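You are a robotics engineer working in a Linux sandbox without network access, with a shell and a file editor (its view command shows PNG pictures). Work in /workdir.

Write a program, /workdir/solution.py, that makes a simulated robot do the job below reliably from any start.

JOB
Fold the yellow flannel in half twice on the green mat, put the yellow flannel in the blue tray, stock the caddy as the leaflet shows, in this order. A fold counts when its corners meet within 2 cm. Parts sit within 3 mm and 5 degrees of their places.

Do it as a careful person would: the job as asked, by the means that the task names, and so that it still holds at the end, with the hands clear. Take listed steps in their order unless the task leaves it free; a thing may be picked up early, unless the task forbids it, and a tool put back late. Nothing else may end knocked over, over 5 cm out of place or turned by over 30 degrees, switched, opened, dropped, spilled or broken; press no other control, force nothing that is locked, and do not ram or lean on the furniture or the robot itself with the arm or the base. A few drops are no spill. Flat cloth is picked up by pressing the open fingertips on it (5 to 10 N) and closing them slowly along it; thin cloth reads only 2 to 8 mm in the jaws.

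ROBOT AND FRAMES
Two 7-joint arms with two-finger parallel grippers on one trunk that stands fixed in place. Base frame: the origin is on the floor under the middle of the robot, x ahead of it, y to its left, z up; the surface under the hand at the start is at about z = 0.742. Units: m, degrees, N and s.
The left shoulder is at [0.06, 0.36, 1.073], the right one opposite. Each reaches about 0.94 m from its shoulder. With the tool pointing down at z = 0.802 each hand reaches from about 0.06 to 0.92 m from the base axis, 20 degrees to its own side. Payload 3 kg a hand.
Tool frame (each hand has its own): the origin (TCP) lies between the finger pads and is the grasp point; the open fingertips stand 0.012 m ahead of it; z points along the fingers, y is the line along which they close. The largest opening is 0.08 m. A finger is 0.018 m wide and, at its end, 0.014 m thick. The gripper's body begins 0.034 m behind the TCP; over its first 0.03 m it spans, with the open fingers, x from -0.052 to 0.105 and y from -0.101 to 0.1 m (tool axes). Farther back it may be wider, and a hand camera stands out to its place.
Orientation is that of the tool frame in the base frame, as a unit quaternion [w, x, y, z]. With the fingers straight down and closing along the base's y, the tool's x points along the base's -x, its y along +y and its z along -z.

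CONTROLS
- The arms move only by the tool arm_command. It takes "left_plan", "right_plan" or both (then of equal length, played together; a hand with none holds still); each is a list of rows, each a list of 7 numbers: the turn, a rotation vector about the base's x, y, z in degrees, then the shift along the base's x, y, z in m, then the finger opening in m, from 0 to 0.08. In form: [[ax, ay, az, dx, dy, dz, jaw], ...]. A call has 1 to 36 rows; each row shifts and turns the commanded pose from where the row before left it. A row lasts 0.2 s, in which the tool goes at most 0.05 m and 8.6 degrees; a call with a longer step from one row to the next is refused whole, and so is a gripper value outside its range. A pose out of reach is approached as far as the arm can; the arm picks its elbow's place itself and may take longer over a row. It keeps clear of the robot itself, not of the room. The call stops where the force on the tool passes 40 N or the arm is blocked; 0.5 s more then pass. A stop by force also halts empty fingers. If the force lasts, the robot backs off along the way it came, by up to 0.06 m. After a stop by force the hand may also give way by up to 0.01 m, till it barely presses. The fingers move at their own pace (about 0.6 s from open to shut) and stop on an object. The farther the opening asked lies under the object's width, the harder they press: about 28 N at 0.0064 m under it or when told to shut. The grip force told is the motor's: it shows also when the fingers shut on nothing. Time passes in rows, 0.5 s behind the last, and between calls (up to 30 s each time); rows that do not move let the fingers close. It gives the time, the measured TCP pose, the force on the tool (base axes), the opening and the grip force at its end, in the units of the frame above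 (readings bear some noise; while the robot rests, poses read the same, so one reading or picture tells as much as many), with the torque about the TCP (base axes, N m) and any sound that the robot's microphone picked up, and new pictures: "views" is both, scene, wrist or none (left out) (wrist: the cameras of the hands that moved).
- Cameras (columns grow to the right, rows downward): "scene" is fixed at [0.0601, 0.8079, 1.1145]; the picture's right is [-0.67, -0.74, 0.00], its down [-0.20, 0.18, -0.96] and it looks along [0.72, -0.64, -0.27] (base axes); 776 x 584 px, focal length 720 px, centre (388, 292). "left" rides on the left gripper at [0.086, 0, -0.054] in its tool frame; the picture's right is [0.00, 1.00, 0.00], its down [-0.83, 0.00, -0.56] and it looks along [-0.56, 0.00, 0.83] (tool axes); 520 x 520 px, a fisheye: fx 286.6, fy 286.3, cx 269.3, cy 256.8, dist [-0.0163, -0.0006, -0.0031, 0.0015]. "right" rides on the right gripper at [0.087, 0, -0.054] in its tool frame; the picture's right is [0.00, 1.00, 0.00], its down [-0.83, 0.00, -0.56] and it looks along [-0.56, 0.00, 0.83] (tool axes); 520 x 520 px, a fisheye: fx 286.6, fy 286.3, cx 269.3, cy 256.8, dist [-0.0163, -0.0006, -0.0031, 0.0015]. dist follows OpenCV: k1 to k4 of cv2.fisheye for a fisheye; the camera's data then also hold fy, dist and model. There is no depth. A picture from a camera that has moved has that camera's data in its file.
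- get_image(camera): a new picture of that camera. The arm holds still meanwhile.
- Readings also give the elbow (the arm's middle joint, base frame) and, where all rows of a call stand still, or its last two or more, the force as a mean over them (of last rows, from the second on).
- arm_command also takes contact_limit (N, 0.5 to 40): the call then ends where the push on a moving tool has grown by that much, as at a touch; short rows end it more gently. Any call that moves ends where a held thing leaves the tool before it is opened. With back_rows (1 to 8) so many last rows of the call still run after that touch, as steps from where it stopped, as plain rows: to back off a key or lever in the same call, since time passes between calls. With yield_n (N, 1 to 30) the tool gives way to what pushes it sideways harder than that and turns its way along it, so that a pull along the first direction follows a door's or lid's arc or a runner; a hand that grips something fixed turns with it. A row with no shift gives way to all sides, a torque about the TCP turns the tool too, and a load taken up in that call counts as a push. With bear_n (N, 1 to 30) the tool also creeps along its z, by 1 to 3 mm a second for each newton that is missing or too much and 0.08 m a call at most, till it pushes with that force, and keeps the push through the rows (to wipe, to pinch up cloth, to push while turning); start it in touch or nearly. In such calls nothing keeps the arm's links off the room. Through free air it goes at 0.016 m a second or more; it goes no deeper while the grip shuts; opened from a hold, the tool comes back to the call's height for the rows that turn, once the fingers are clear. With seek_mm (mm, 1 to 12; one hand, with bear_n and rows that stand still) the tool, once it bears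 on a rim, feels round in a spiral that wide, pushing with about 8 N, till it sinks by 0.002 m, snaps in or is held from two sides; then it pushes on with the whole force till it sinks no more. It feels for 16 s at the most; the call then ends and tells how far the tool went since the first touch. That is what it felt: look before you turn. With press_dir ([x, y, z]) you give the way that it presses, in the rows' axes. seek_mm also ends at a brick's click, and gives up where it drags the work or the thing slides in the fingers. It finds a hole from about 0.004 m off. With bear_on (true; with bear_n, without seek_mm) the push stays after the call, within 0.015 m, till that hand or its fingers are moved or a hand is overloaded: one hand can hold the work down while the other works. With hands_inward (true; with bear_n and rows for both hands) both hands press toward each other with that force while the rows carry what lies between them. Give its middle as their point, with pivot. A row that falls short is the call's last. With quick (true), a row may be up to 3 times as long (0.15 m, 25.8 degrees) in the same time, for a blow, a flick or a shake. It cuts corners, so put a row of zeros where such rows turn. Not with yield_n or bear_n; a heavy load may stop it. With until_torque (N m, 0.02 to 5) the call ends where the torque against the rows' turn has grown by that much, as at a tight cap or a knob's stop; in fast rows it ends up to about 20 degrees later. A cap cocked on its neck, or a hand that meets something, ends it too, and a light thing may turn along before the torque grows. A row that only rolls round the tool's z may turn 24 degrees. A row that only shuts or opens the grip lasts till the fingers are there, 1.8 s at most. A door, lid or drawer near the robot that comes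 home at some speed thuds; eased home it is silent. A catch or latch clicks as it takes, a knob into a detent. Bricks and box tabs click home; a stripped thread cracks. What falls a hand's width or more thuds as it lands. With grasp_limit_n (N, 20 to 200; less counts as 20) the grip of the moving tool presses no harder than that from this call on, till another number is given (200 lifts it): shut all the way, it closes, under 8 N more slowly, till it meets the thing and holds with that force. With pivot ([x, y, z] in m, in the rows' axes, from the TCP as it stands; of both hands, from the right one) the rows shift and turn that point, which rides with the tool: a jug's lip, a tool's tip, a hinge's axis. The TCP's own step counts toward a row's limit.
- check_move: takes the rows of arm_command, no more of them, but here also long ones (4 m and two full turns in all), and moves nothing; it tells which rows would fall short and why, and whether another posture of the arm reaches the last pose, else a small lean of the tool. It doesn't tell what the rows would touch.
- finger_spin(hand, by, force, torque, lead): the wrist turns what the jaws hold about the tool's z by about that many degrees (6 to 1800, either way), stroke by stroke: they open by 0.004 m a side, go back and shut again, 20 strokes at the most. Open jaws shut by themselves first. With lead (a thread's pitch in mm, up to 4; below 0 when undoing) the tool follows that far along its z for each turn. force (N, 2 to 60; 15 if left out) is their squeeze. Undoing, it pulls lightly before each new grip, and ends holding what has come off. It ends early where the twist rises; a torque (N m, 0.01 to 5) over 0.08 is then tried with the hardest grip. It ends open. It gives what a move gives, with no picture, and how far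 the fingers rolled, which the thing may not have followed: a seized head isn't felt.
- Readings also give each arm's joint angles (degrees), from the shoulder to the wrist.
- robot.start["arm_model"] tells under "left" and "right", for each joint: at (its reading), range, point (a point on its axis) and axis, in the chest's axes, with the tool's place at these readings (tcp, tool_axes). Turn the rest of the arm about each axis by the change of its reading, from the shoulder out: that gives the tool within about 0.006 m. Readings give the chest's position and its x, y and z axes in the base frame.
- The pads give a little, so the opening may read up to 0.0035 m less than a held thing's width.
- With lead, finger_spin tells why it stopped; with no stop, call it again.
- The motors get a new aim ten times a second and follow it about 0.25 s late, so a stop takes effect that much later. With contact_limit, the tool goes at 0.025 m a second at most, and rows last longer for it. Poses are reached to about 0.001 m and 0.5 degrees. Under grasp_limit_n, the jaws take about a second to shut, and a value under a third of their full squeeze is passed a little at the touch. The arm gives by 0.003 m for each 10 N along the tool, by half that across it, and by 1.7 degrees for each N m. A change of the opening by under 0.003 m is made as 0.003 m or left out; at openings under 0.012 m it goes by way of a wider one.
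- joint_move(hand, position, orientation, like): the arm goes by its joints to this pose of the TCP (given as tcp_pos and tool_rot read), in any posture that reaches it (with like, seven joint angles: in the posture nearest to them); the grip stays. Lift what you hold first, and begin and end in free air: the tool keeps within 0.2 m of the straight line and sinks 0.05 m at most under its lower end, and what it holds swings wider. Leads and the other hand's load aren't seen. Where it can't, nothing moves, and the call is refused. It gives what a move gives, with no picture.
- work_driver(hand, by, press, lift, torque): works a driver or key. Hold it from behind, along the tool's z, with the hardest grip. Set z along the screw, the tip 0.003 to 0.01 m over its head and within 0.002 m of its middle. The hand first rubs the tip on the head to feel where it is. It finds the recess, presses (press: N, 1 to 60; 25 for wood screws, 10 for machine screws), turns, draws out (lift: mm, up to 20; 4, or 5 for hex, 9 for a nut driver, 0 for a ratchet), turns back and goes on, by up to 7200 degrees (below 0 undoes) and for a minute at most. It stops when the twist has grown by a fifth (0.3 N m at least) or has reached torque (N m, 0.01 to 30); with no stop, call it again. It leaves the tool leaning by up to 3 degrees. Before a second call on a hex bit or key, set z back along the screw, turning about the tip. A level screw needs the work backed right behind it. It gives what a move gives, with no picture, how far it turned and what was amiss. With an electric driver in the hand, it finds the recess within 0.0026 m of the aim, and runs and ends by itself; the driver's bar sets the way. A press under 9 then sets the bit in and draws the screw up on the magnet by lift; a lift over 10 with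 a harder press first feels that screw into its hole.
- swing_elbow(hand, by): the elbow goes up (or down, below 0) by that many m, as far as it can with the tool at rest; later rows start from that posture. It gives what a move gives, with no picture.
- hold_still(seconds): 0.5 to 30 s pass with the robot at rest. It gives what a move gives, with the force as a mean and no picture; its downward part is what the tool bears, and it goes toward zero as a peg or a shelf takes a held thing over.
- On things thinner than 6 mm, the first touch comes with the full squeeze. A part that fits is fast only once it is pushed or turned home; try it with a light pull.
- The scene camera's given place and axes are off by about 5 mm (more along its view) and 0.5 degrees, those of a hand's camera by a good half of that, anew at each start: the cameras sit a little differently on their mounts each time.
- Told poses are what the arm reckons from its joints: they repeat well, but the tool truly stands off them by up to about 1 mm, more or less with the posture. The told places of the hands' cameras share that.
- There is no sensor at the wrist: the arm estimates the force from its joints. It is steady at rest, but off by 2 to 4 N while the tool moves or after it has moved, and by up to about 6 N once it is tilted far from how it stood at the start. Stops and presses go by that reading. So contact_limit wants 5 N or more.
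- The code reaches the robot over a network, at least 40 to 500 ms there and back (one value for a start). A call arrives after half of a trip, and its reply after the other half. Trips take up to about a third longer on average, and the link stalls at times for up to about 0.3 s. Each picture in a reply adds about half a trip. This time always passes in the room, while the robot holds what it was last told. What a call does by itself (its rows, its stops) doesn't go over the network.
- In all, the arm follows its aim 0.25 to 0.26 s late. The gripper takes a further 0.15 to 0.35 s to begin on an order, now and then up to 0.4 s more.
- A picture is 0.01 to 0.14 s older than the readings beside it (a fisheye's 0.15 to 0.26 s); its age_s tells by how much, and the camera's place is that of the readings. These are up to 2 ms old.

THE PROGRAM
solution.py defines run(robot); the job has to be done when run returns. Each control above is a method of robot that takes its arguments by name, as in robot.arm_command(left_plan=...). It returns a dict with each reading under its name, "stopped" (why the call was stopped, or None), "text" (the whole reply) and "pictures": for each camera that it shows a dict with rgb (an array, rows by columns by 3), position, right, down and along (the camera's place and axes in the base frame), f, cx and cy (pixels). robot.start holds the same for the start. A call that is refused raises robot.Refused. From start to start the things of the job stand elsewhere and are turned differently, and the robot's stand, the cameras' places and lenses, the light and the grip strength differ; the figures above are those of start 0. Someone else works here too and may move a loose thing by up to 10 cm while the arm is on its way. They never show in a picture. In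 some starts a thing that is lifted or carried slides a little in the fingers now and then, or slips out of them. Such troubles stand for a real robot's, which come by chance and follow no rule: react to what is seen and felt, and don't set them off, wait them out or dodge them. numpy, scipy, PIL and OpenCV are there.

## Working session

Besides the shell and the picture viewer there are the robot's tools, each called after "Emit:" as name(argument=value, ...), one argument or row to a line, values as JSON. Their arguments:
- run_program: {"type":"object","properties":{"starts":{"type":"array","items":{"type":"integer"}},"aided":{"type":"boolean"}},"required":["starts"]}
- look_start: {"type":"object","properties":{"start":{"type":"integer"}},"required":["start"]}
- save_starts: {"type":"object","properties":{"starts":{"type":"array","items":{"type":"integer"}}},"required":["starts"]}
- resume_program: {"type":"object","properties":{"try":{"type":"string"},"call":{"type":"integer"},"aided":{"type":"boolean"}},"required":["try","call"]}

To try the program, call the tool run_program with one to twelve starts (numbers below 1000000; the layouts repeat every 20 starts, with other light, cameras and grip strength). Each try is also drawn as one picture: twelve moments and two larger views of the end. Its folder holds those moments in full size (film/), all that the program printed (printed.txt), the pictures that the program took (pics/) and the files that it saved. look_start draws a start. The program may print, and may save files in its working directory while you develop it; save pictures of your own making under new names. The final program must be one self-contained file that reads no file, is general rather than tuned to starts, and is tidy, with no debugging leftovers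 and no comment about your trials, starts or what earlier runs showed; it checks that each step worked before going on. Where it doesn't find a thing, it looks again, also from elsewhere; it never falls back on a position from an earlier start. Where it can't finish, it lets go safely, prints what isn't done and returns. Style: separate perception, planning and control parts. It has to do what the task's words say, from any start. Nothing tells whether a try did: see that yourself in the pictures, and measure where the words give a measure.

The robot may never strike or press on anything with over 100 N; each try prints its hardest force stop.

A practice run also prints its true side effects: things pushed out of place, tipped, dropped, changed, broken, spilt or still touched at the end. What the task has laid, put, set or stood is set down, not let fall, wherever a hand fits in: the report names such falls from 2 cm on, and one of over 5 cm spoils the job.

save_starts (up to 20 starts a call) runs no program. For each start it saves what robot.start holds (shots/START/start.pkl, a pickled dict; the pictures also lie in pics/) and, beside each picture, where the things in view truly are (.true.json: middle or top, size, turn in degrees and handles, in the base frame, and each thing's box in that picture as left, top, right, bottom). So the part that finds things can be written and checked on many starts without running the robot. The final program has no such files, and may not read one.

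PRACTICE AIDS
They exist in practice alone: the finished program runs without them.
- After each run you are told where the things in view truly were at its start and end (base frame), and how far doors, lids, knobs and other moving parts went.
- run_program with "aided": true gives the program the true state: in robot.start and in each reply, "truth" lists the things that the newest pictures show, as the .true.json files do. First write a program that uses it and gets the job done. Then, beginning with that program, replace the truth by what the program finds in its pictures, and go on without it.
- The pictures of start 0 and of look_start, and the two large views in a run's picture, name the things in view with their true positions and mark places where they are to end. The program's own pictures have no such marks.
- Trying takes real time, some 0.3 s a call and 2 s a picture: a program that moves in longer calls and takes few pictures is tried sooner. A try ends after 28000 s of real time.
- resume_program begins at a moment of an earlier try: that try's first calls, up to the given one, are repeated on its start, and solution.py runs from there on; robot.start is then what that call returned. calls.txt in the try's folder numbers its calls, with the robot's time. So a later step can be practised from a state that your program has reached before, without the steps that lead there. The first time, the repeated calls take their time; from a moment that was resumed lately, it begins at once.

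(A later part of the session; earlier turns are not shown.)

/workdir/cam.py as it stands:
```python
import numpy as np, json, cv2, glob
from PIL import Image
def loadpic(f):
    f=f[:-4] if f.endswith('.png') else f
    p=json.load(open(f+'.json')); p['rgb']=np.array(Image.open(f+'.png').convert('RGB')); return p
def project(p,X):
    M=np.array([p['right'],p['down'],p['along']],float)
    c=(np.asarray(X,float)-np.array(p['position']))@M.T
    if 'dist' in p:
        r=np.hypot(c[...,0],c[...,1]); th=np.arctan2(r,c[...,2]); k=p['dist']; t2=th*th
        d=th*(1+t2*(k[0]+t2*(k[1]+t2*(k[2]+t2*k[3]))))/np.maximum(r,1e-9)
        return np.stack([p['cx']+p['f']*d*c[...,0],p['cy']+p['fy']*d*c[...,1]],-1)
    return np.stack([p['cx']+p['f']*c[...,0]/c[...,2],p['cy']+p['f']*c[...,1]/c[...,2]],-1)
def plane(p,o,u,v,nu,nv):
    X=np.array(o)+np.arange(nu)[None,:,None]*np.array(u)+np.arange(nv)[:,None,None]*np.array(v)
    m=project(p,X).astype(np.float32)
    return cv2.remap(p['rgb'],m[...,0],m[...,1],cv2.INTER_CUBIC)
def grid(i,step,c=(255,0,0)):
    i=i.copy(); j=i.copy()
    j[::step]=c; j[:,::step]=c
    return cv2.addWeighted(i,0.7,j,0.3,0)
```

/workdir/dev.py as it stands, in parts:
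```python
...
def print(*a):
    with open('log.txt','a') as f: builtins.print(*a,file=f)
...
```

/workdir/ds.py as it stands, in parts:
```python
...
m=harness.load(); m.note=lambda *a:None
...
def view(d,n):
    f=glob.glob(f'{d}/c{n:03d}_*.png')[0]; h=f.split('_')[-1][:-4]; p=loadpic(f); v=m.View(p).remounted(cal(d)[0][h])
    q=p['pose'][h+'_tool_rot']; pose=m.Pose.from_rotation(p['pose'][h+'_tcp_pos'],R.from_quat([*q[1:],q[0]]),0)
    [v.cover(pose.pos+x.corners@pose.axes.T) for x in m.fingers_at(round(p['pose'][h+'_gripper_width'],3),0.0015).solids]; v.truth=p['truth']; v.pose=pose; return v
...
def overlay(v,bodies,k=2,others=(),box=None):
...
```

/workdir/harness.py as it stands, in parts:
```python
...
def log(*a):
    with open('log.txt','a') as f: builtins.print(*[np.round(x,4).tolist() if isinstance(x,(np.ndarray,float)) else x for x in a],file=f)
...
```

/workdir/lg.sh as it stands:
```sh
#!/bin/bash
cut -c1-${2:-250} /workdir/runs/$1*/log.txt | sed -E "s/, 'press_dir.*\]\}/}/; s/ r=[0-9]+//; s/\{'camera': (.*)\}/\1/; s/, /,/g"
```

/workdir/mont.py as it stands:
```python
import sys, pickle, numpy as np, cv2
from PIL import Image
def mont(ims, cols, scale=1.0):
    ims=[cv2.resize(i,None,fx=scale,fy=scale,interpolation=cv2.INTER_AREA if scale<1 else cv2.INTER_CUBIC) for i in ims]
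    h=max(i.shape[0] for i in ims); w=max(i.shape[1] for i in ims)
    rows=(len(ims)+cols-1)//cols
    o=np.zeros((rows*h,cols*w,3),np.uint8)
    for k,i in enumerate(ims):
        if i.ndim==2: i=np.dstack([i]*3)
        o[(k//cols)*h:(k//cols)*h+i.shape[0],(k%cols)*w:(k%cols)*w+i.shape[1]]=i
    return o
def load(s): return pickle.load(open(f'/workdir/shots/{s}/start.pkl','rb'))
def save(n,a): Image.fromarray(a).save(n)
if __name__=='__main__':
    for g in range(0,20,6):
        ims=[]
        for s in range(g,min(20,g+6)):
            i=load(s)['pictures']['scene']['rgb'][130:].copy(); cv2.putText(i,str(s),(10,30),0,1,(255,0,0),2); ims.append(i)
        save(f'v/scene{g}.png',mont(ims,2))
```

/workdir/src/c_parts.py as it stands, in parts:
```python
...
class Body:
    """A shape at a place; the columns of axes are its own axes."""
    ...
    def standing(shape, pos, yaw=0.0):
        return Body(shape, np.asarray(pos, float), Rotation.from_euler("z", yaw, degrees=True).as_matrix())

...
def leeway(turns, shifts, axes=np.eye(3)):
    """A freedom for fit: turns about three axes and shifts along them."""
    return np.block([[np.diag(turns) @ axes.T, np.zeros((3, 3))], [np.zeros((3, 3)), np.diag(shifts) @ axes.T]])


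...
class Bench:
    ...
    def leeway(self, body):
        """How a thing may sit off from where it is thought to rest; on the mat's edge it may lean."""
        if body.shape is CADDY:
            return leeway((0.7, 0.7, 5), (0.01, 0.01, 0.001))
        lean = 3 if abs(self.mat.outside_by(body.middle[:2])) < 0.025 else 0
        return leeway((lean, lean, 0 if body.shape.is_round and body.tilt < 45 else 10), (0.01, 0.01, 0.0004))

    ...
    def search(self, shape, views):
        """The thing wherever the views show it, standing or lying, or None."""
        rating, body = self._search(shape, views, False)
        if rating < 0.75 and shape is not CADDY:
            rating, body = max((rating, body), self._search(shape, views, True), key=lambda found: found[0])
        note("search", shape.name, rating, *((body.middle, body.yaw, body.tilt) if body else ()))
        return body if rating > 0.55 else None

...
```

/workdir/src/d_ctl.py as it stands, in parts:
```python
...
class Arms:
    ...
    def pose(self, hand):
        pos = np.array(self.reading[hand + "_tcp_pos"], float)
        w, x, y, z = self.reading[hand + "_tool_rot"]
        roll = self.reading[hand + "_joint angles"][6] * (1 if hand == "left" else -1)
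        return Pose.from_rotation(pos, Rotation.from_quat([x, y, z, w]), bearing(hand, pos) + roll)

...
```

```bash
cd /workdir; cat > sc.py <<'EOF'
"""Caddy batch summary: stages, stops, mishaps."""
import sys,glob,re
pat=sys.argv[2] if len(sys.argv)>2 else 'STAGE (aside|shift)|mishap|STOP (?!touch|contact)|REFUSED|Error|Trouble'
for d in sorted(glob.glob(f'runs/{sys.argv[1]}*')):
    out=[]; n='0'
    for l in open(d+'/log.txt'):
        l=l.strip()
        if l.startswith('['):
            n=l[1:l.index(']')]
            if 'STOP' in l: l=f"{l.split()[1]} {l[l.index('STOP'):][:60]}"
            else: continue
        if re.search(pat,l): out.append(f'[{n}] '+re.sub(r'(\d\.\d{3})\d+',r'\1',l)[:int(sys.argv[3]) if len(sys.argv)>3 else 90].replace('STAGE ',''))
    print(d[9:],'|',' | '.join(out))
EOF
grep -h STOP runs/060*/log.txt | sed -E 's/.*STOP (.{30}).*/\1/' | sort | uniq -c; python sc.py 060 'STAGE (aside|shift)|mishap|REFUSED|Error|Trouble'
```

```text
      3 stopped in row 10 (left hand):
      6 stopped in row 2 (left hand): 
      9 stopped in row 3 (left hand): 
      1 stopped in row 4 (left hand): 
     13 stopped in row 5 (left hand): 
     23 stopped in row 6 (left hand): 
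      1 stopped in row 7 (left hand): 
     53 stopped in row 9 (left hand): 
start100 | [25] shift [-0.044, 0.008, 0.0] 0.0 0
start102 | [25] shift [-0.009, -0.023, 0.0] -27.0 0 | [33] mishap the left hand fell short of [0.792 0.151 0.778] | [34] raise Trouble(hindrance) | [34] sol.Trouble: the left hand fell short of [0.6   0.279 1.06 ]
start103 | [25] shift [-0.067, 0.018, 0.0] 0.0 1 | [26] aside blue bar True | [137] mishap the grey bob does not sit in its place | [159] mishap the grey bob is not where it was | [182] mishap the grey bob is not where it was | [198] aside grey bob True | [206] mishap the fingers missed the grey bob | [229] mishap the grey bob is not where it was | [245] aside grey bob True | [248] mishap the grey bob is not where it was | [264] aside grey bob True | [267] mishap the grey bob is not where it was | [283] aside grey bob True | [286] mishap the grey bob is not where it was | [309] mishap the grey bob is not where it was | [309] raise Trouble(f"the {body.shape.name} is not where it was") | [309] sol.Trouble: the grey bob is not where it was
start104 | [25] shift [-0.024, 0.003, 0.0] -27.0 0 | [182] aside blue bar True | [186] mishap the blue bar is not where it was
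start107 | [26] aside grey bob True
start108 | [26] aside white bar True
start109 | [25] shift [-0.024, 0.001, 0.0] -60.0 0
start111 | [25] shift [-0.024, 0.003, 0.0] -60.0 0
start112 | [25] shift [-0.044, -0.006, 0.0] 0.0 0 | [31] mishap the fingers ran into something at the caddy | [37] shift [-0.044, -0.006, 0.0] 0.0 0 | [43] mishap the fingers ran into something at the caddy | [49] shift [-0.044, -0.006, 0.0] 0.0 0 | [55] mishap the fingers ran into something at the caddy | [61] shift [-0.046, -0.052, 0.0] 0.0 0 | [67] mishap the fingers ran into something at the caddy | [73] shift [-0.046, -0.052, 0.0] 0.0 0 | [79] mishap the fingers ran into something at the caddy | [85] shift [-0.046, -0.052, 0.0] 0.0 0 | [91] mishap the fingers ran into something at the caddy | [97] shift [-0.046, -0.052, 0.0] 0.0 0 | [103] mishap the fingers ran into something at the caddy | [109] shift [-0.046, -0.052, 0.0] 0.0 0 | [115] mishap the fingers ran into something at the caddy | [121] shift [-0.046, -0.052, 0.0] 0.0 0 | [127] mishap the fingers ran into something at the caddy | [127] raise Trouble(f"the fingers ran into something at the {grip.body.shape.name}") | [127] sol.Trouble: the fingers ran into something at the caddy
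start113 | [25] shift [-0.044, 0.002, 0.0] 27.0 0 | [107] mishap stopped in row 7 (left hand): the held thing left the tool; the commanded pose is n | [113] aside red bar False | [113] aside red bar False | [114] aside white bar True | [126] aside red bar False | [126] aside red bar False | [127] aside blue bar True | [134] mishap stopped in row 6 (left hand): the held thing left the tool; the commanded pose is n | [140] aside red bar False | [140] aside red bar False | [141] aside blue bar True | [154] aside red bar True | [157] mishap the red bar is not where it was | [164] aside red bar True
start117 | [26] aside blue bar True | [184] mishap the grey bob is not where it was
start119 | [25] shift [-0.044, 0.001, 0.0] -27.0 0 | [216] mishap the bottle is not where it was
```

```bash
cd /workdir; ./lg.sh 060_start102 230 | sed -n '/STAGE shift/,$p' | head -24; echo; ./lg.sh 060_start112 230 | sed -n '/STAGE shift/,$p' | head -18; tail -5 runs/060_start102/calls.txt | cut -c1-400
```

```text
STAGE shift [-0.0094,-0.0232,0.0] -27.0 0
[26] draw_caddy_near>choose>possible t=  
chose 0.9322 left -2.8946 [0.2513,-0.0139] -29.8946 [0.2176,-0.1265]
[27] travel>move>head_for t=58.0   l:[0.8161,0.1589,0.8324] F[-0.9,0.5,-0.1] T[-0.07,-0.2,-0.05] w0.04 g0.1
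[28] take>look>wait t=59.2 {'seconds': 0.5} 
[29] draw_caddy_near>take>look t= 'left'  [[0.768,-0.07,0.743],[0.799,-0.175,0.743],[0.661,-0.215,0.743],[0.739,-0.171,0.786]] 0.22
refit caddy 0.9572 [0.8397,0.1956,0.7399] 87.1472 0.35
check caddy 0.961 0.0
check orange bob 0.6667 0.0009
check grey bob 0.7863 0.0007
[30] take>move>head_for t=61.6   l:[0.8156,0.1593,0.7913] F[0.2,-1.0,0.4] T[0.02,-0.05,-0.09] w0.04 g0.1
[31] draw_caddy_near>take>lower t=63.4 {'contact_limit': 7}  l:[0.8155,0.1595,0.7726] F[-0.2,0.4,0.4] T[-0.02,-0.08,0.05] w0.04 g0.1
[32] draw_caddy_near>take>grip t=64.8   l:[0.8155,0.1596,0.7729] F[-0.5,1.2,0.7] T[-0.01,-0.13,0.08] w0.0322 g30.8
[33] draw_caddy_near>move>head_for t=66.6   l:[0.7978,0.1676,0.778] F[10.8,23.4,-2.8] T[0.63,-0.39,2.5] w0.0392 g31.4
mishap the left hand fell short of [0.792 0.151 0.778]
[34] travel>move>head_for t=69.9   l:[0.5933,0.2625,1.0594] F[0.0,0.3,-0.9] T[-0.08,-0.07,-0.08] w0.0799 g0.1
Traceback (most recent call last):
  File "/workdir/harness.py",line 53,in run
    try: (f or (lambda m,p:m.run(p)))(m,p)
         ~~~~~~~~~~~~~~~~~~~~~~~~~~~~^^^^^
  File "solution.py",line 5,in f
    A=m.Arms(p); mat,_=m.locate_mat(A); S=m.Stocker(A,mat); S.stock(); S.park('left','right'); print('done',p.n)
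                                                            ~~~~~~~^^
  File "sol.py",line 1976,in stock

STAGE shift [-0.0445,-0.0066,0.0] 0.0 0
[26] draw_caddy_near>choose>possible t=  
chose 1.3441 left -17.7086 [24.0323,-7.6714] -17.7086 [24.0323,-7.6714]
[27] travel>move>head_for t=63.0   l:[0.8735,0.5269,0.8322] F[0.9,0.9,-0.8] T[-0.22,0.06,-0.17] w0.043 g0.1
[28] take>look>wait t=64.5 {'seconds': 0.5} 
[29] draw_caddy_near>take>look t= 'left'  [[0.687,0.113,0.743],[0.742,0.02,0.743],[0.613,-0.076,0.743],[0.706,-0.007,0.792]] 0.21
refit caddy 0.8435 [0.8835,0.4848,0.7398] 72.0435 0.1972
check caddy 0.8482 0.0
[30] take>move>head_for t=67.6   l:[0.8747,0.5283,0.7907] F[0.0,-0.5,-1.3] T[-0.13,0.06,-0.11] w0.043 g0.0
[31] draw_caddy_near>take>lower t=69.7 {'contact_limit': 7} STOP stopped in row 5 (left hand): the force on the tool changed by as much as was asked; the c l:[0.8749,0.5284,0.7796] F[-0.5,-0.9,-0.9] T[-0.01,-0.12,0.15] w
mishap the fingers ran into something at the caddy
[32] travel>move>head_for t=74.1   l:[0.6003,0.4792,1.0598] F[1.5,0.6,1.9] T[-0.09,0.03,-0.15] w0.0801 g0.1
[33] survey>look>wait t=75.6 {'seconds': 0.5} 
[34] work>survey>look t= 'left'  [[0.687,0.113,0.743],[0.742,0.02,0.743],[0.613,-0.076,0.743],[0.706,-0.007,0.792]] 0.21
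[35] travel>move>head_for t=79.3   l:[0.6798,0.3801,1.0003] F[-0.3,1.4,1.5] T[-0.16,-0.12,-0.06] w0.0801 g0.1
[36] survey>look>wait t=80.8 {'seconds': 0.5} 
[37] work>survey>look t= 'left'  [[0.687,0.113,0.743],[0.742,0.02,0.743],[0.613,-0.076,0.743],[0.706,-0.007,0.792]] 0.21
search caddy 0.9817 [0.8834,0.4822,0.7562] 72.2032 0.2384
30 61.6 s arm_command
31 63.4 s arm_command
32 64.8 s arm_command
33 66.6 s arm_command
34 69.9 s arm_command
```

```bash
cd /workdir; ./lg.sh 060_start103 200 | grep -v '^check' | sed -n '/^\[6[0-9]\]/,/^\[150\]/p' | grep -vE 'look>wait|arms.look|^\[.*look t' | head -120
```

```text
[60] take>move>head_for t=127.9   l:[0.6439,0.047,0.8236] F[-1.1,-0.2,1.5] T[-0.15,-0.04,-0.03] w0.0441 g0.0
[61] stock_next>take>lower t=130.7 {'contact_limit': 7}  l:[0.6434,0.0457,0.7799] F[-0.5,0.7,0.9] T[-0.07,-0.07,-0.03] w0.0441 g0.1
[62] stock_next>take>grip t=132.2   l:[0.6434,0.0458,0.7799] F[-0.5,0.8,0.9] T[-0.07,-0.07,-0.04] w0.0287 g38.9
[63] carry>move>head_for t=135.7   l:[0.8708,0.1967,0.8212] F[-0.1,1.0,0.7] T[-0.13,-0.17,-0.23] w0.0287 g39.2
held 0.7778 [-0.0019,0.0001,0.0005] 1.385
refit caddy 0.9478 [0.8101,0.1563,0.7399] 15.8915 0.4343
off [-0.0009,0.0008,-0.0005] 0 [-0.0,-0.0,0.0]
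[66] line_up>move>head_for t=138.0   l:[0.8693,0.1968,0.8214] F[0.3,0.3,-0.7] T[-0.23,-0.12,-0.23] w0.0287 g39.4
held 0.7778 [0.0,0.0,-0.0] 1.671
refit caddy 0.9593 [0.81,0.1562,0.7399] 15.9001 0.4883
off [0.0006,0.0004,-0.0004] 0 [-0.0,-0.0,0.0]
[69] line_up>move>head_for t=140.3   l:[0.8701,0.197,0.8202] F[0.9,0.9,-0.1] T[-0.27,0.15,-0.2] w0.0287 g39.1
held 0.7838 [0.0001,0.0002,-0.0003] 2.9659
refit caddy 0.9444 [0.8102,0.1563,0.7399] 15.915 0.4823
off [0.0004,-0.0003,0.0003] 0 [-0.4801,-2.9255,0.0]
[72] line_up>move>head_for t=142.6   l:[0.8684,0.1973,0.8207] F[1.0,0.7,-0.8] T[-0.05,0.02,-0.2] w0.0287 g39.0
held 0.7778 [-0.0,-0.0002,-0.0001] 1.0461
refit caddy 0.9513 [0.8101,0.1563,0.7398] 15.8782 0.4624
off [0.0007,-0.0002,-0.0006] 0 [-0.0,-0.0,0.0]
[75] line_up>move>head_for t=144.9   l:[0.8693,0.1966,0.8197] F[-0.8,-0.2,-0.8] T[0.15,-0.09,-0.09] w0.0287 g38.1
[76] stock_next>insert>lower t=147.3 {'contact_limit': 7} STOP stopped in row 9 (left hand): the force on the tool changed by as much as was asked; the c l:[0.8694,0.1966,0.7922] F[0.3,-0.2,-0
STAGE sank grey bob 0.0275 0.0285
[77] stock_next>insert>release t=148.7   l:[0.8688,0.1971,0.7919] F[-0.2,-1.3,0.0] T[-0.03,-0.07,0.13] w0.0378 g0.1
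[78] release>move>head_for t=150.1   l:[0.8688,0.1975,0.853] F[0.3,0.2,-0.1] T[-0.13,-0.03,-0.03] w0.0378 g0.1
refit caddy 0.9672 [0.8094,0.1567,0.74] 16.0754 0.4958
seated grey bob 0.8022 [-0.0001,-0.0003,0.0002] 0.1995
[81] stock_next>choose>possible t=  
chose 0.0589 left -40.0 [0.0,0.0] -13.9249 [0.194,-0.4562]
[82] travel>move>head_for t=157.5   l:[0.586,0.1689,0.8371] F[-0.9,-1.0,-0.2] T[0.04,-0.12,0.08] w0.0577 g0.2
refit orange bob 0.817 [0.5871,0.1694,0.74] 0.0 0.0
[85] take>move>head_for t=160.2   l:[0.5871,0.1703,0.8191] F[0.6,1.4,-0.6] T[-0.21,0.19,-0.32] w0.0577 g0.1
[86] stock_next>take>lower t=162.9 {'contact_limit': 7}  l:[0.5871,0.1697,0.7768] F[0.2,0.4,0.7] T[-0.1,0.03,-0.06] w0.0577 g0.1
[87] stock_next>take>grip t=164.7   l:[0.5869,0.1698,0.7765] F[0.2,0.4,0.7] T[-0.13,0.03,-0.07] w0.042 g39.0
[88] carry>move>head_for t=167.8   l:[0.8038,0.1785,0.8172] F[0.1,0.0,-0.9] T[-0.06,0.14,-0.16] w0.042 g38.9
held 0.8404 [-0.0013,0.0002,0.0008] 1.4671
refit caddy 0.8713 [0.8095,0.1564,0.7405] 16.1782 0.6557
off [-0.0025,-0.0003,0.0009] 0 [0.0,0.0,-0.0]
[91] line_up>move>head_for t=170.3   l:[0.8011,0.1787,0.8184] F[0.7,-1.0,-1.1] T[-0.07,0.11,-0.11] w0.042 g38.6
held 0.8404 [-0.0004,-0.0001,0.0] 1.5925
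refit caddy 0.8546 [0.8095,0.1565,0.7404] 16.1981 0.7177
off [-0.0001,0.0002,0.0001] 0 [0.0,0.0,-0.0]
[94] stock_next>insert>lower t=173.6 {'contact_limit': 7} STOP stopped in row 6 (left hand): the force on the tool changed by as much as was asked; the c l:[0.8013,0.1781,0.8047] F[0.5,0.6,-0.
STAGE sank orange bob 0.0136 0.0289
[95] insert>move>head_for t=174.6   l:[0.8007,0.1783,0.8187] F[0.3,-1.2,-0.9] T[-0.07,0.06,-0.07] w0.042 g38.9
held 0.8298 [0.0001,0.0003,0.0002] 1.6344
refit caddy 0.8514 [0.8081,0.1571,0.7403] 16.2579 0.686
off [-0.0014,0.0007,-0.0004] 0 [0.0,0.0,-0.0]
[98] line_up>move>head_for t=176.9   l:[0.7997,0.1795,0.8186] F[0.3,-0.5,0.3] T[0.11,0.02,-0.06] w0.042 g39.1
held 0.8404 [-0.0003,-0.0003,-0.0001] 1.6483
refit caddy 0.8643 [0.8083,0.1569,0.7403] 16.2618 0.6712
off [-0.0003,-0.0004,-0.0002] 0 [0.0,0.0,-0.0]
[101] line_up>move>head_for t=179.2   l:[0.7987,0.1788,0.8186] F[0.7,0.2,0.5] T[-0.04,0.07,-0.17] w0.042 g38.6
held 0.8085 [0.0003,-0.0,0.0004] 1.6558
refit caddy 0.864 [0.808,0.1568,0.74] 16.2579 0.6843
off [0.0006,0.0002,-0.0] 0 [0.0,0.0,-0.0]
[104] line_up>move>head_for t=181.5   l:[0.7996,0.1793,0.8183] F[0.2,0.1,0.0] T[-0.16,-0.05,0.07] w0.042 g39.3
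held 0.7979 [-0.0003,0.0001,-0.0004] 1.6835
refit caddy 0.8744 [0.8083,0.1568,0.7401] 16.2493 0.6772
off [-0.0003,-0.0004,-0.0001] 0 [0.0,0.0,-0.0]
[107] line_up>move>head_for t=183.9   l:[0.7995,0.1789,0.8186] F[0.0,0.2,1.1] T[-0.13,-0.06,-0.03] w0.042 g38.9
[108] stock_next>insert>lower t=186.6 {'contact_limit': 7} STOP stopped in row 9 (left hand): the force on the tool changed by as much as was asked; the c l:[0.7994,0.1787,0.7883] F[-0.1,0.5,1
STAGE sank orange bob 0.0303 0.0294
[109] stock_next>insert>release t=187.9   l:[0.7993,0.1787,0.7882] F[-0.1,0.5,1.0] T[-0.26,-0.01,-0.03] w0.0522 g0.0
[110] release>move>head_for t=189.3   l:[0.7991,0.179,0.849] F[1.0,-0.3,-0.7] T[-0.15,0.04,0.04] w0.0522 g0.2
refit caddy 0.8935 [0.8066,0.1572,0.7402] 16.3574 0.63
seated orange bob 0.7838 [-0.0,-0.0003,-0.0011] 0.7539
[113] stock_next>choose>possible t=  
chose 1.2095 left -13.855 [19.6104,-5.2534] -13.5557 [19.7024,-5.2707]
[114] travel>move>head_for t=196.8   l:[0.8707,0.1973,0.8511] F[0.0,0.0,-0.9] T[-0.11,-0.17,-0.09] w0.0441 g0.0
refit grey bob 0.8022 [0.8678,0.1977,0.7519] 16.0754 0.4958
[117] take>move>head_for t=199.3   l:[0.8679,0.1984,0.8372] F[-1.0,0.9,0.3] T[-0.24,-0.17,-0.12] w0.0441 g0.1
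[118] stock_next>take>lower t=202.3 {'contact_limit': 7}  l:[0.8677,0.1983,0.7916] F[-0.5,0.6,1.0] T[-0.11,-0.19,0.05] w0.0441 g0.1
[119] stock_next>take>grip t=204.0   l:[0.8678,0.1984,0.7916] F[-0.4,0.6,1.3] T[-0.11,-0.15,0.06] w0.0287 g39.0
[120] carry>move>head_for t=205.4   l:[0.8673,0.1982,0.8214] F[0.3,0.8,-0.9] T[-0.09,-0.01,-0.18] w0.0287 g39.4
held 0.6575 [-0.0018,0.0007,-0.0009] 2.3416
refit caddy 0.8643 [0.8061,0.1575,0.7403] 16.3967 0.1815
off [-0.0009,-0.0001,-0.0016] 0 [0.0,-0.0,0.0]
[123] line_up>move>head_for t=207.7   l:[0.8658,0.1974,0.8194] F[0.0,0.9,-0.6] T[-0.1,-0.13,0.02] w0.0287 g38.9
held 0.6986 [0.0001,-0.0004,0.0003] 4.6189
refit caddy 0.8885 [0.8057,0.1572,0.7402] 16.4139 0.1742
off [0.0009,0.0006,0.0003] 0 [-0.5244,-4.584,0.0]
[126] line_up>move>head_for t=210.0   l:[0.8634,0.1995,0.82] F[1.4,-0.1,-0.3] T[0.05,-0.01,0.05] w0.0287 g38.9
held 0.8514 [0.0001,-0.0001,-0.0001] 1.684
refit caddy 0.8773 [0.8055,0.1573,0.7402] 16.4094 0.2245
off [0.0008,-0.0007,0.0002] 0 [-0.0,-0.0,0.0]
[129] line_up>move>head_for t=212.5   l:[0.8648,0.1986,0.8194] F[-0.2,0.8,-0.9] T[-0.03,-0.08,-0.2] w0.0287 g38.2
held 0.8378 [-0.0001,-0.0,-0.0002] 2.4492
refit caddy 0.8934 [0.8054,0.1572,0.7402] 16.4449 0.2549
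off [-0.0002,-0.0005,0.0002] 0 [-0.0,-0.0,0.0]
[132] line_up>move>head_for t=214.8   l:[0.8648,0.1986,0.8195] F[-0.1,0.7,-0.7] T[-0.03,-0.04,-0.19] w0.0287 g39.4
[133] stock_next>insert>lower t=217.3 {'contact_limit': 7} STOP stopped in row 9 (left hand): the force on the tool changed by as much as was asked; the c l:[0.8649,0.1977,0.7922] F[0.0,-0.5,0
STAGE sank grey bob 0.0273 0.0288
[134] stock_next>insert>release t=218.7   l:[0.8649,0.1977,0.7921] F[-0.2,-0.4,0.3] T[-0.16,-0.05,0.03] w0.0378 g0.0
[135] release>move>head_for t=220.1   l:[0.8645,0.1982,0.8524] F[0.8,-0.1,-0.2] T[-0.06,0.0,-0.07] w0.0378 g0.1
refit caddy 0.8581 [0.8058,0.1573,0.7402] 16.4167 0.2171
seated grey bob 0.7033 [0.0004,-0.0,-0.0001] 0.077
mishap the grey bob does not sit in its place
[138] travel>move>head_for t=224.1   l:[0.5999,0.1796,1.0602] F[0.2,1.4,0.6] T[-0.3,-0.06,-0.16] w0.0801 g0.0
[141] travel>move>head_for t=227.4   l:[0.6798,0.0795,0.9998] F[-0.5,0.4,0.8] T[-0.14,-0.14,-0.1] w0.0801 g0.1
search caddy 0.4335 [0.7947,0.1528,0.7564] 16.2101 0.2835
search red bar 0.9614 [0.5901,0.0959,0.7676] -177.6571 0.0
search blue bar 0.9615 [0.6873,0.2502,0.7675] 80.6783 0.0
search orange bob 0.4473 [0.8076,0.1801,0.7601] 0.0 0.0
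search bottle 0.7663 [0.7951,-0.0556,0.7785] 0.0 0.0
search white bar 0.9391 [0.7021,0.3215,0.7676] -19.7633 0.0
search grey bob 0.5024 [0.9049,0.1987,0.7549] 89.5254 90.0
[144] travel>move>head_for t=246.5   l:[0.7195,0.2803,0.9807] F[0.2,-0.4,0.7] T[-0.02,-0.15,-0.14] w0.0801 g0.1
search caddy 0.4459 [0.7945,0.153,0.756] 16.2338 0.2519
search orange bob 0.4265 [0.813,0.1614,0.7619] 45.1658 90.0
search grey bob 0.6693 [0.5402,-0.321,0.762] 0.0179 2.0574
[147] travel>move>head_for t=262.6   l:[0.6194,-0.1204,1.0197] F[0.4,0.5,-0.4] T[-0.25,-0.04,-0.22] w0.0801 g0.0
search caddy 0.4817 [0.7915,0.1523,0.7561] 16.3222 0.0887
search orange bob 0.4069 [0.8131,0.1621,0.762] 38.2571 90.0
[150] travel>move>head_for t=275.0   l:[0.7399,0.0301,0.9798] F[-0.8,-0.2,-0.5] T[0.09,-0.22,-0.09] w0.0801 g0.1
```

```bash
cd /workdir; grep -h 'STAGE sank' runs/060*/log.txt | awk '{d=$(NF)-$(NF-1); printf "%s:%.1f ", $3, d*1000} END{print ""}'; echo; echo seated; grep -h '^seated' runs/060*/log.txt | awk '{print $2, ($2=="bottle"? $3:$4)}' | sort -k1,1 -k2n | awk '{a[$1]=a[$1] sprintf(" %.2f",$2)} END{for(k in a) print k, a[k]}'; echo check; grep -h '^check' runs/060*/log.txt | awk '{print $2, $(NF-1)}' | sort -k1,1 -k2n | awk '{if(c[$1]++<14) a[$1]=a[$1] sprintf(" %.2f",$2)} END{for(k in a) print k, c[k], a[k]}';  echo refit; grep -h '^refit' runs/060*/log.txt | sed 's/ bar//; s/ bob//' | awk '{print $2, $3}' | sort -k1,1 -k2n | awk '{if(c[$1]++<14) a[$1]=a[$1] sprintf(" %.2f",$2)} END{for(k in a) print k, c[k], a[k]}'; echo held; grep -h '^held' runs/060*/log.txt | awk '{print $2}' | sort -n | awk '{if(c++<20) printf "%.2f ",$1} END{print c}'; for s in 104:186 117:184 119:216; do ./lg.sh 060_start${s%:*} 170 | grep -B9 -m1 '^mishap' | grep -v look; done
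```

```text
grey:17.0 grey:-0.7 orange:13.8 orange:-0.4 bottle:1.8 red:0.2 white:0.3 blue:1.4 grey:1.0 orange:15.3 orange:-0.9 grey:1.5 grey:1.9 orange:-0.7 bottle:2.7 red:1.7 white:-0.1 blue:0.9 grey:0.4 orange:-0.7 bottle:0.9 red:-0.1 white:0.8 blue:0.1 grey:1.6 orange:-1.2 bottle:1.3 red:0.4 white:0.3 blue:-0.2 grey:15.9 grey:-1.5 orange:16.4 orange:-1.0 grey:15.7 grey:-1.4 bottle:2.3 red:0.3 white:0.7 blue:0.9 grey:20.0 grey:4.1 grey:2.7 orange:-0.4 bottle:1.4 red:0.2 white:-0.1 blue:1.9 grey:-1.3 orange:-1.0 bottle:-0.7 red:-0.8 white:0.7 blue:0.5 grey:16.8 grey:-0.6 orange:-0.4 bottle:0.6 red:-0.3 white:0.8 blue:0.3 grey:0.3 orange:15.5 orange:-1.8 grey:15.7 grey:-1.1 bottle:0.7 orange:15.2 orange:-2.1 grey:-0.9 red:1.1 white:2.5 blue:1.0 

seated
orange  0.23 0.24 0.24 0.26 0.26 0.27 0.28 0.28 0.28 0.29 0.30 0.30 0.30 0.30 0.30 0.30 0.31 0.32 0.32 0.32 0.33 0.33 0.33 0.33 0.34 0.34 0.35 0.74 0.76 0.77 0.77 0.77 0.77 0.78 0.78 0.78 0.78 0.78 0.78 0.79 0.79 0.79 0.79 0.79 0.79 0.79 0.80 0.80 0.80 0.80 0.81 0.81 0.81 0.82 0.82 0.83 0.84 0.85 0.86 0.86 0.87
red  0.17 0.18 0.18 0.20 0.21 0.23 0.23 0.24 0.25 0.27 0.27 0.27 0.27 0.28 0.29 0.29 0.31 0.32 0.33 0.33 0.33 0.34 0.34 0.34 0.35 0.36 0.37 0.37 0.37 0.41 0.50 0.85 0.88 0.88 0.88 0.90 0.91 0.91 0.92 0.92 0.94 0.95 0.95 0.97 0.97 0.97 0.97 0.98 0.98 0.99 1.00
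grey  0.15 0.20 0.23 0.23 0.23 0.24 0.24 0.25 0.25 0.26 0.29 0.29 0.30 0.30 0.31 0.32 0.32 0.34 0.37 0.38 0.39 0.41 0.41 0.41 0.42 0.45 0.46 0.70 0.70 0.77 0.78 0.78 0.79 0.80 0.80 0.80 0.81 0.82 0.82 0.84 0.85 0.85 0.85 0.86 0.86 0.86 0.86 0.86 0.86 0.87 0.87 0.88 0.89 0.90 0.96
white  0.22 0.24 0.27 0.27 0.27 0.28 0.28 0.29 0.29 0.29 0.29 0.29 0.29 0.30 0.30 0.31 0.31 0.31 0.32 0.32 0.32 0.32 0.34 0.34 0.36 0.37 0.38 0.39 0.39 0.40 0.51 0.81 0.83 0.84 0.85 0.91 0.91 0.92 0.93 0.94 0.95 0.97 0.97 0.97 0.97 0.98 0.98 0.98 0.98 1.00 1.00
bottle  0.15 0.19 0.19 0.19 0.21 0.23 0.23 0.24 0.26 0.26 0.27 0.27 0.27 0.28 0.29 0.30 0.31 0.31 0.33 0.33 0.33 0.33 0.33 0.34 0.34 0.35 0.36 0.37 0.38 0.72 0.74 0.76 0.77 0.78 0.79 0.80 0.80 0.81 0.81 0.81 0.83 0.85 0.86 0.87 0.88 0.89 0.89 0.89 0.89 0.89 0.90 0.90
blue  0.18 0.20 0.22 0.22 0.25 0.25 0.25 0.26 0.26 0.27 0.27 0.27 0.27 0.28 0.28 0.29 0.29 0.30 0.30 0.30 0.31 0.31 0.32 0.32 0.34 0.37 0.38 0.40 0.40 0.41 0.48 0.74 0.82 0.82 0.87 0.87 0.88 0.91 0.92 0.94 0.95 0.96 0.97 0.97 1.00 1.00 1.00 1.00 1.00
check
orange 46  0.59 0.62 0.64 0.65 0.67 0.71 0.72 0.73 0.73 0.74 0.74 0.75 0.75 0.76
left 14  0.00 0.00 0.00 0.00 0.00 0.00 0.00 0.00 0.00 0.00 0.00 0.00 0.00 0.00
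red 43  0.79 0.79 0.80 0.83 0.83 0.83 0.84 0.84 0.85 0.88 0.88 0.91 0.91 0.91
grey 38  0.46 0.67 0.69 0.70 0.70 0.71 0.73 0.74 0.74 0.75 0.76 0.76 0.77 0.77
white 42  0.71 0.78 0.81 0.83 0.84 0.87 0.91 0.91 0.93 0.93 0.94 0.94 0.94 0.95
caddy 74  0.84 0.84 0.84 0.84 0.84 0.85 0.85 0.85 0.85 0.86 0.86 0.87 0.87 0.88
bottle 34  0.64 0.64 0.64 0.71 0.72 0.73 0.74 0.74 0.75 0.75 0.75 0.75 0.75 0.76
blue 46  0.58 0.81 0.81 0.83 0.86 0.86 0.90 0.91 0.91 0.92 0.93 0.93 0.93 0.94
refit
orange 11  0.71 0.73 0.75 0.79 0.80 0.81 0.81 0.82 0.82 0.82 0.82
red 13  0.17 0.80 0.88 0.91 0.96 0.99 1.00 1.00 1.00 1.00 1.00 1.00 1.00
grey 25  0.12 0.14 0.16 0.19 0.21 0.22 0.29 0.30 0.45 0.66 0.68 0.69 0.71 0.73
white 13  0.83 0.91 0.94 0.96 0.97 0.98 0.99 1.00 1.00 1.00 1.00 1.00 1.00
caddy 304  0.67 0.72 0.73 0.73 0.73 0.73 0.73 0.74 0.74 0.75 0.75 0.76 0.76 0.76
bottle 10  0.23 0.74 0.75 0.76 0.77 0.79 0.79 0.79 0.80 0.89
blue 17  0.21 0.90 0.91 0.93 0.93 0.94 0.94 0.98 0.99 1.00 1.00 1.00 1.00 1.00
held
0.36 0.38 0.40 0.46 0.48 0.52 0.56 0.56 0.58 0.58 0.58 0.60 0.62 0.62 0.62 0.66 0.66 0.68 0.69 0.70 226
seated grey bob 0.8956 [0.0006,-0.0002,-0.0003] 0.3914
[182] stand_aside>choose>possible t=  
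chose 0.2091 right 24.9904 [3.8865,1.5517] 40.0 [3.8302,3.2139]
STAGE aside blue bar True
[183] park>move>head_for t=326.8   l:[0.4803,0.4494,1.0295] F[0.4,0.4,-0.5] T[-0.06,0.13,0.05] w0.0798 g0.1
[184] travel>move>head_for t=330.5   r:[0.7993,-0.2799,0.8498] F[-0.8,-1.3,-1.1] T[0.16,-0.13,0.03] w0.0361 g0.0
refit blue bar 0.2137 [0.7981,-0.2778,0.7422] 24.7115 6.6512
mishap the blue bar is not where it was
seated red bar 0.9857 [-0.0001,0.0,-0.0001] 0.7949
seated orange bob 0.7412 [0.0002,0.0005,-0.0013] 0.7036
seated white bar 0.9786 [0.0007,0.0007,0.0005] 0.8164
[181] stock_next>choose>possible t=  
chose 0.6753 left -40.0916 [9.9439,-6.9947] -1.3211 [10.3818,-0.1718]
[182] travel>move>head_for t=403.9   l:[0.5797,-0.1222,0.8409] F[0.7,0.9,0.7] T[0.13,0.18,0.12] w0.0438 g0.1
refit grey bob 0.144 [0.5842,-0.1225,0.7401] 0.0476 4.9254
mishap the grey bob is not where it was
refit caddy 0.8679 [0.7864,0.3347,0.7398] 120.9588 0.2953
seated grey bob 0.7667 [-0.0002,-0.0003,-0.0012] 0.2381
[213] stock_next>choose>possible t=  
chose 0.0114 left -6.6026 [-0.0151,-0.0245] -9.0411 [0.2685,0.1229]
[214] travel>move>head_for t=359.1   l:[0.8113,0.263,0.868] F[1.1,0.8,0.2] T[-0.02,0.19,-0.05] w0.0497 g0.1
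refit bottle 0.2273 [0.8122,0.2623,0.752] 123.3974 0.0288
mishap the bottle is not where it was
```

```bash
cd /workdir; cat > t_v.py <<'EOF'
from ds import *
import sys
ims=[]
for a in sys.argv[1:]:
    r,s,n=a.split(':'); d=glob.glob(f'runs/{r}_start{s}')[0]; f=glob.glob(f'{d}/c{int(n):03d}_*.png')[0]
    i=cv2.imread(f)[...,::-1].copy(); cv2.putText(i,a,(5,20),0,0.6,(255,255,0),2); ims.append(i)
save('v/a.png',mont(ims,3))
EOF
python t_v.py 060:103:140 060:103:143 060:104:186 060:117:184 060:119:216 060:113:112
```

```text
Traceback (most recent call last):
  File "/workdir/t_v.py", line 5, in <module>
    r,s,n=a.split(':'); d=glob.glob(f'runs/{r}_start{s}')[0]; f=glob.glob(f'{d}/c{int(n):03d}_*.png')[0]
                                                                ~~~~~~~~~~~~~~~~~~~~~~~~~~~~~~~~~~~~~^^^
IndexError: list index out of range
```

View /workdir/v/a.png

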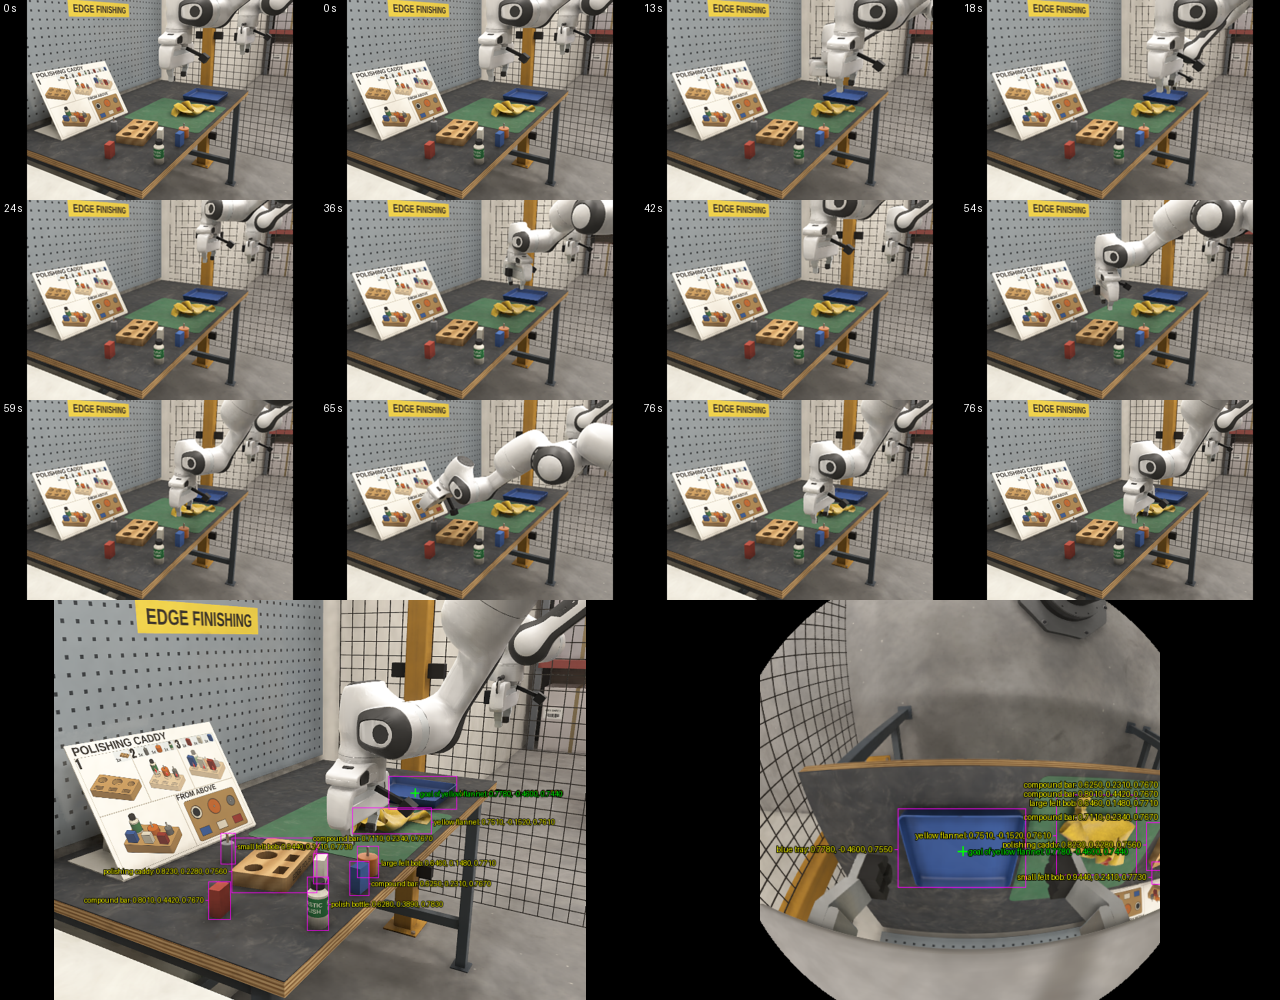

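```bash
cd /workdir; for s in 100 103 104 107 108 109 111 113 117 119; do grep -E '^(held|STAGE sank|\[.*carry>move)' runs/060_start$s/log.txt | awk '/carry>move/{f=1;next} /^held/{if(f){h=$3 $4 $5 " t" $6; f=0}; next} /sank/{if(h!="")print $3, h, "short", ($(NF)-$(NF-1))*1000; h=""}'; done | sort | awk '{printf "%s\n",$0}' | column -c 200; cat > t_h.py <<'EOF'
from ds import *
import sys,re
def first_held(d,name):
    L=open(d+'/log.txt').read().split('\n'); out=[]
    for k,l in enumerate(L):
        if l.startswith('STAGE sank '+name):
            n=[x for x in L[:k] if 'line_up>look t' in x][-1]; return int(n[1:n.index(']')])
ims=[]
for s,name in ((103,'orange'),(103,'grey'),(100,'orange'),(100,'grey'),(109,'bottle'),(109,'red')):
    d=f'runs/060_start{s}'; n=first_held(d,name); v=view(d,n); sh=[p for p in m.PARTS if p.name.startswith(name)][0]
    b=m.Body.standing(sh,v.pose.pos-m.GRIP_HEIGHT.get(sh.name,0.048)*m.UP,v.pose.yaw)
    b,q=m.fit(b,[v],m.leeway((0,0,0),(0.003,0.002,0.003),v.pose.axes)); print(name,q,(b.pos-v.pose.pos).round(4))
    ims.append(overlay(v,[b],3,box=(b.middle,88)))
save('v/a.png',mont(ims,3))
EOF
python t_h.py
```

```text
orange 0.6914893617021277 [ 0.0023 -0.0003 -0.0374]
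grey 0.8194444444444444 [ 0.0028 -0.0005 -0.0397]
orange 0.8817204301075269 [ 0.0012  0.0001 -0.0379]
grey 0.726027397260274 [ 0.0026  0.0016 -0.0407]
bottle 0.8292682926829268 [-0.0015 -0.0016 -0.0542]
red 0.2289156626506024 [ 0.0012  0.0005 -0.0501]bash: column: command not found
```

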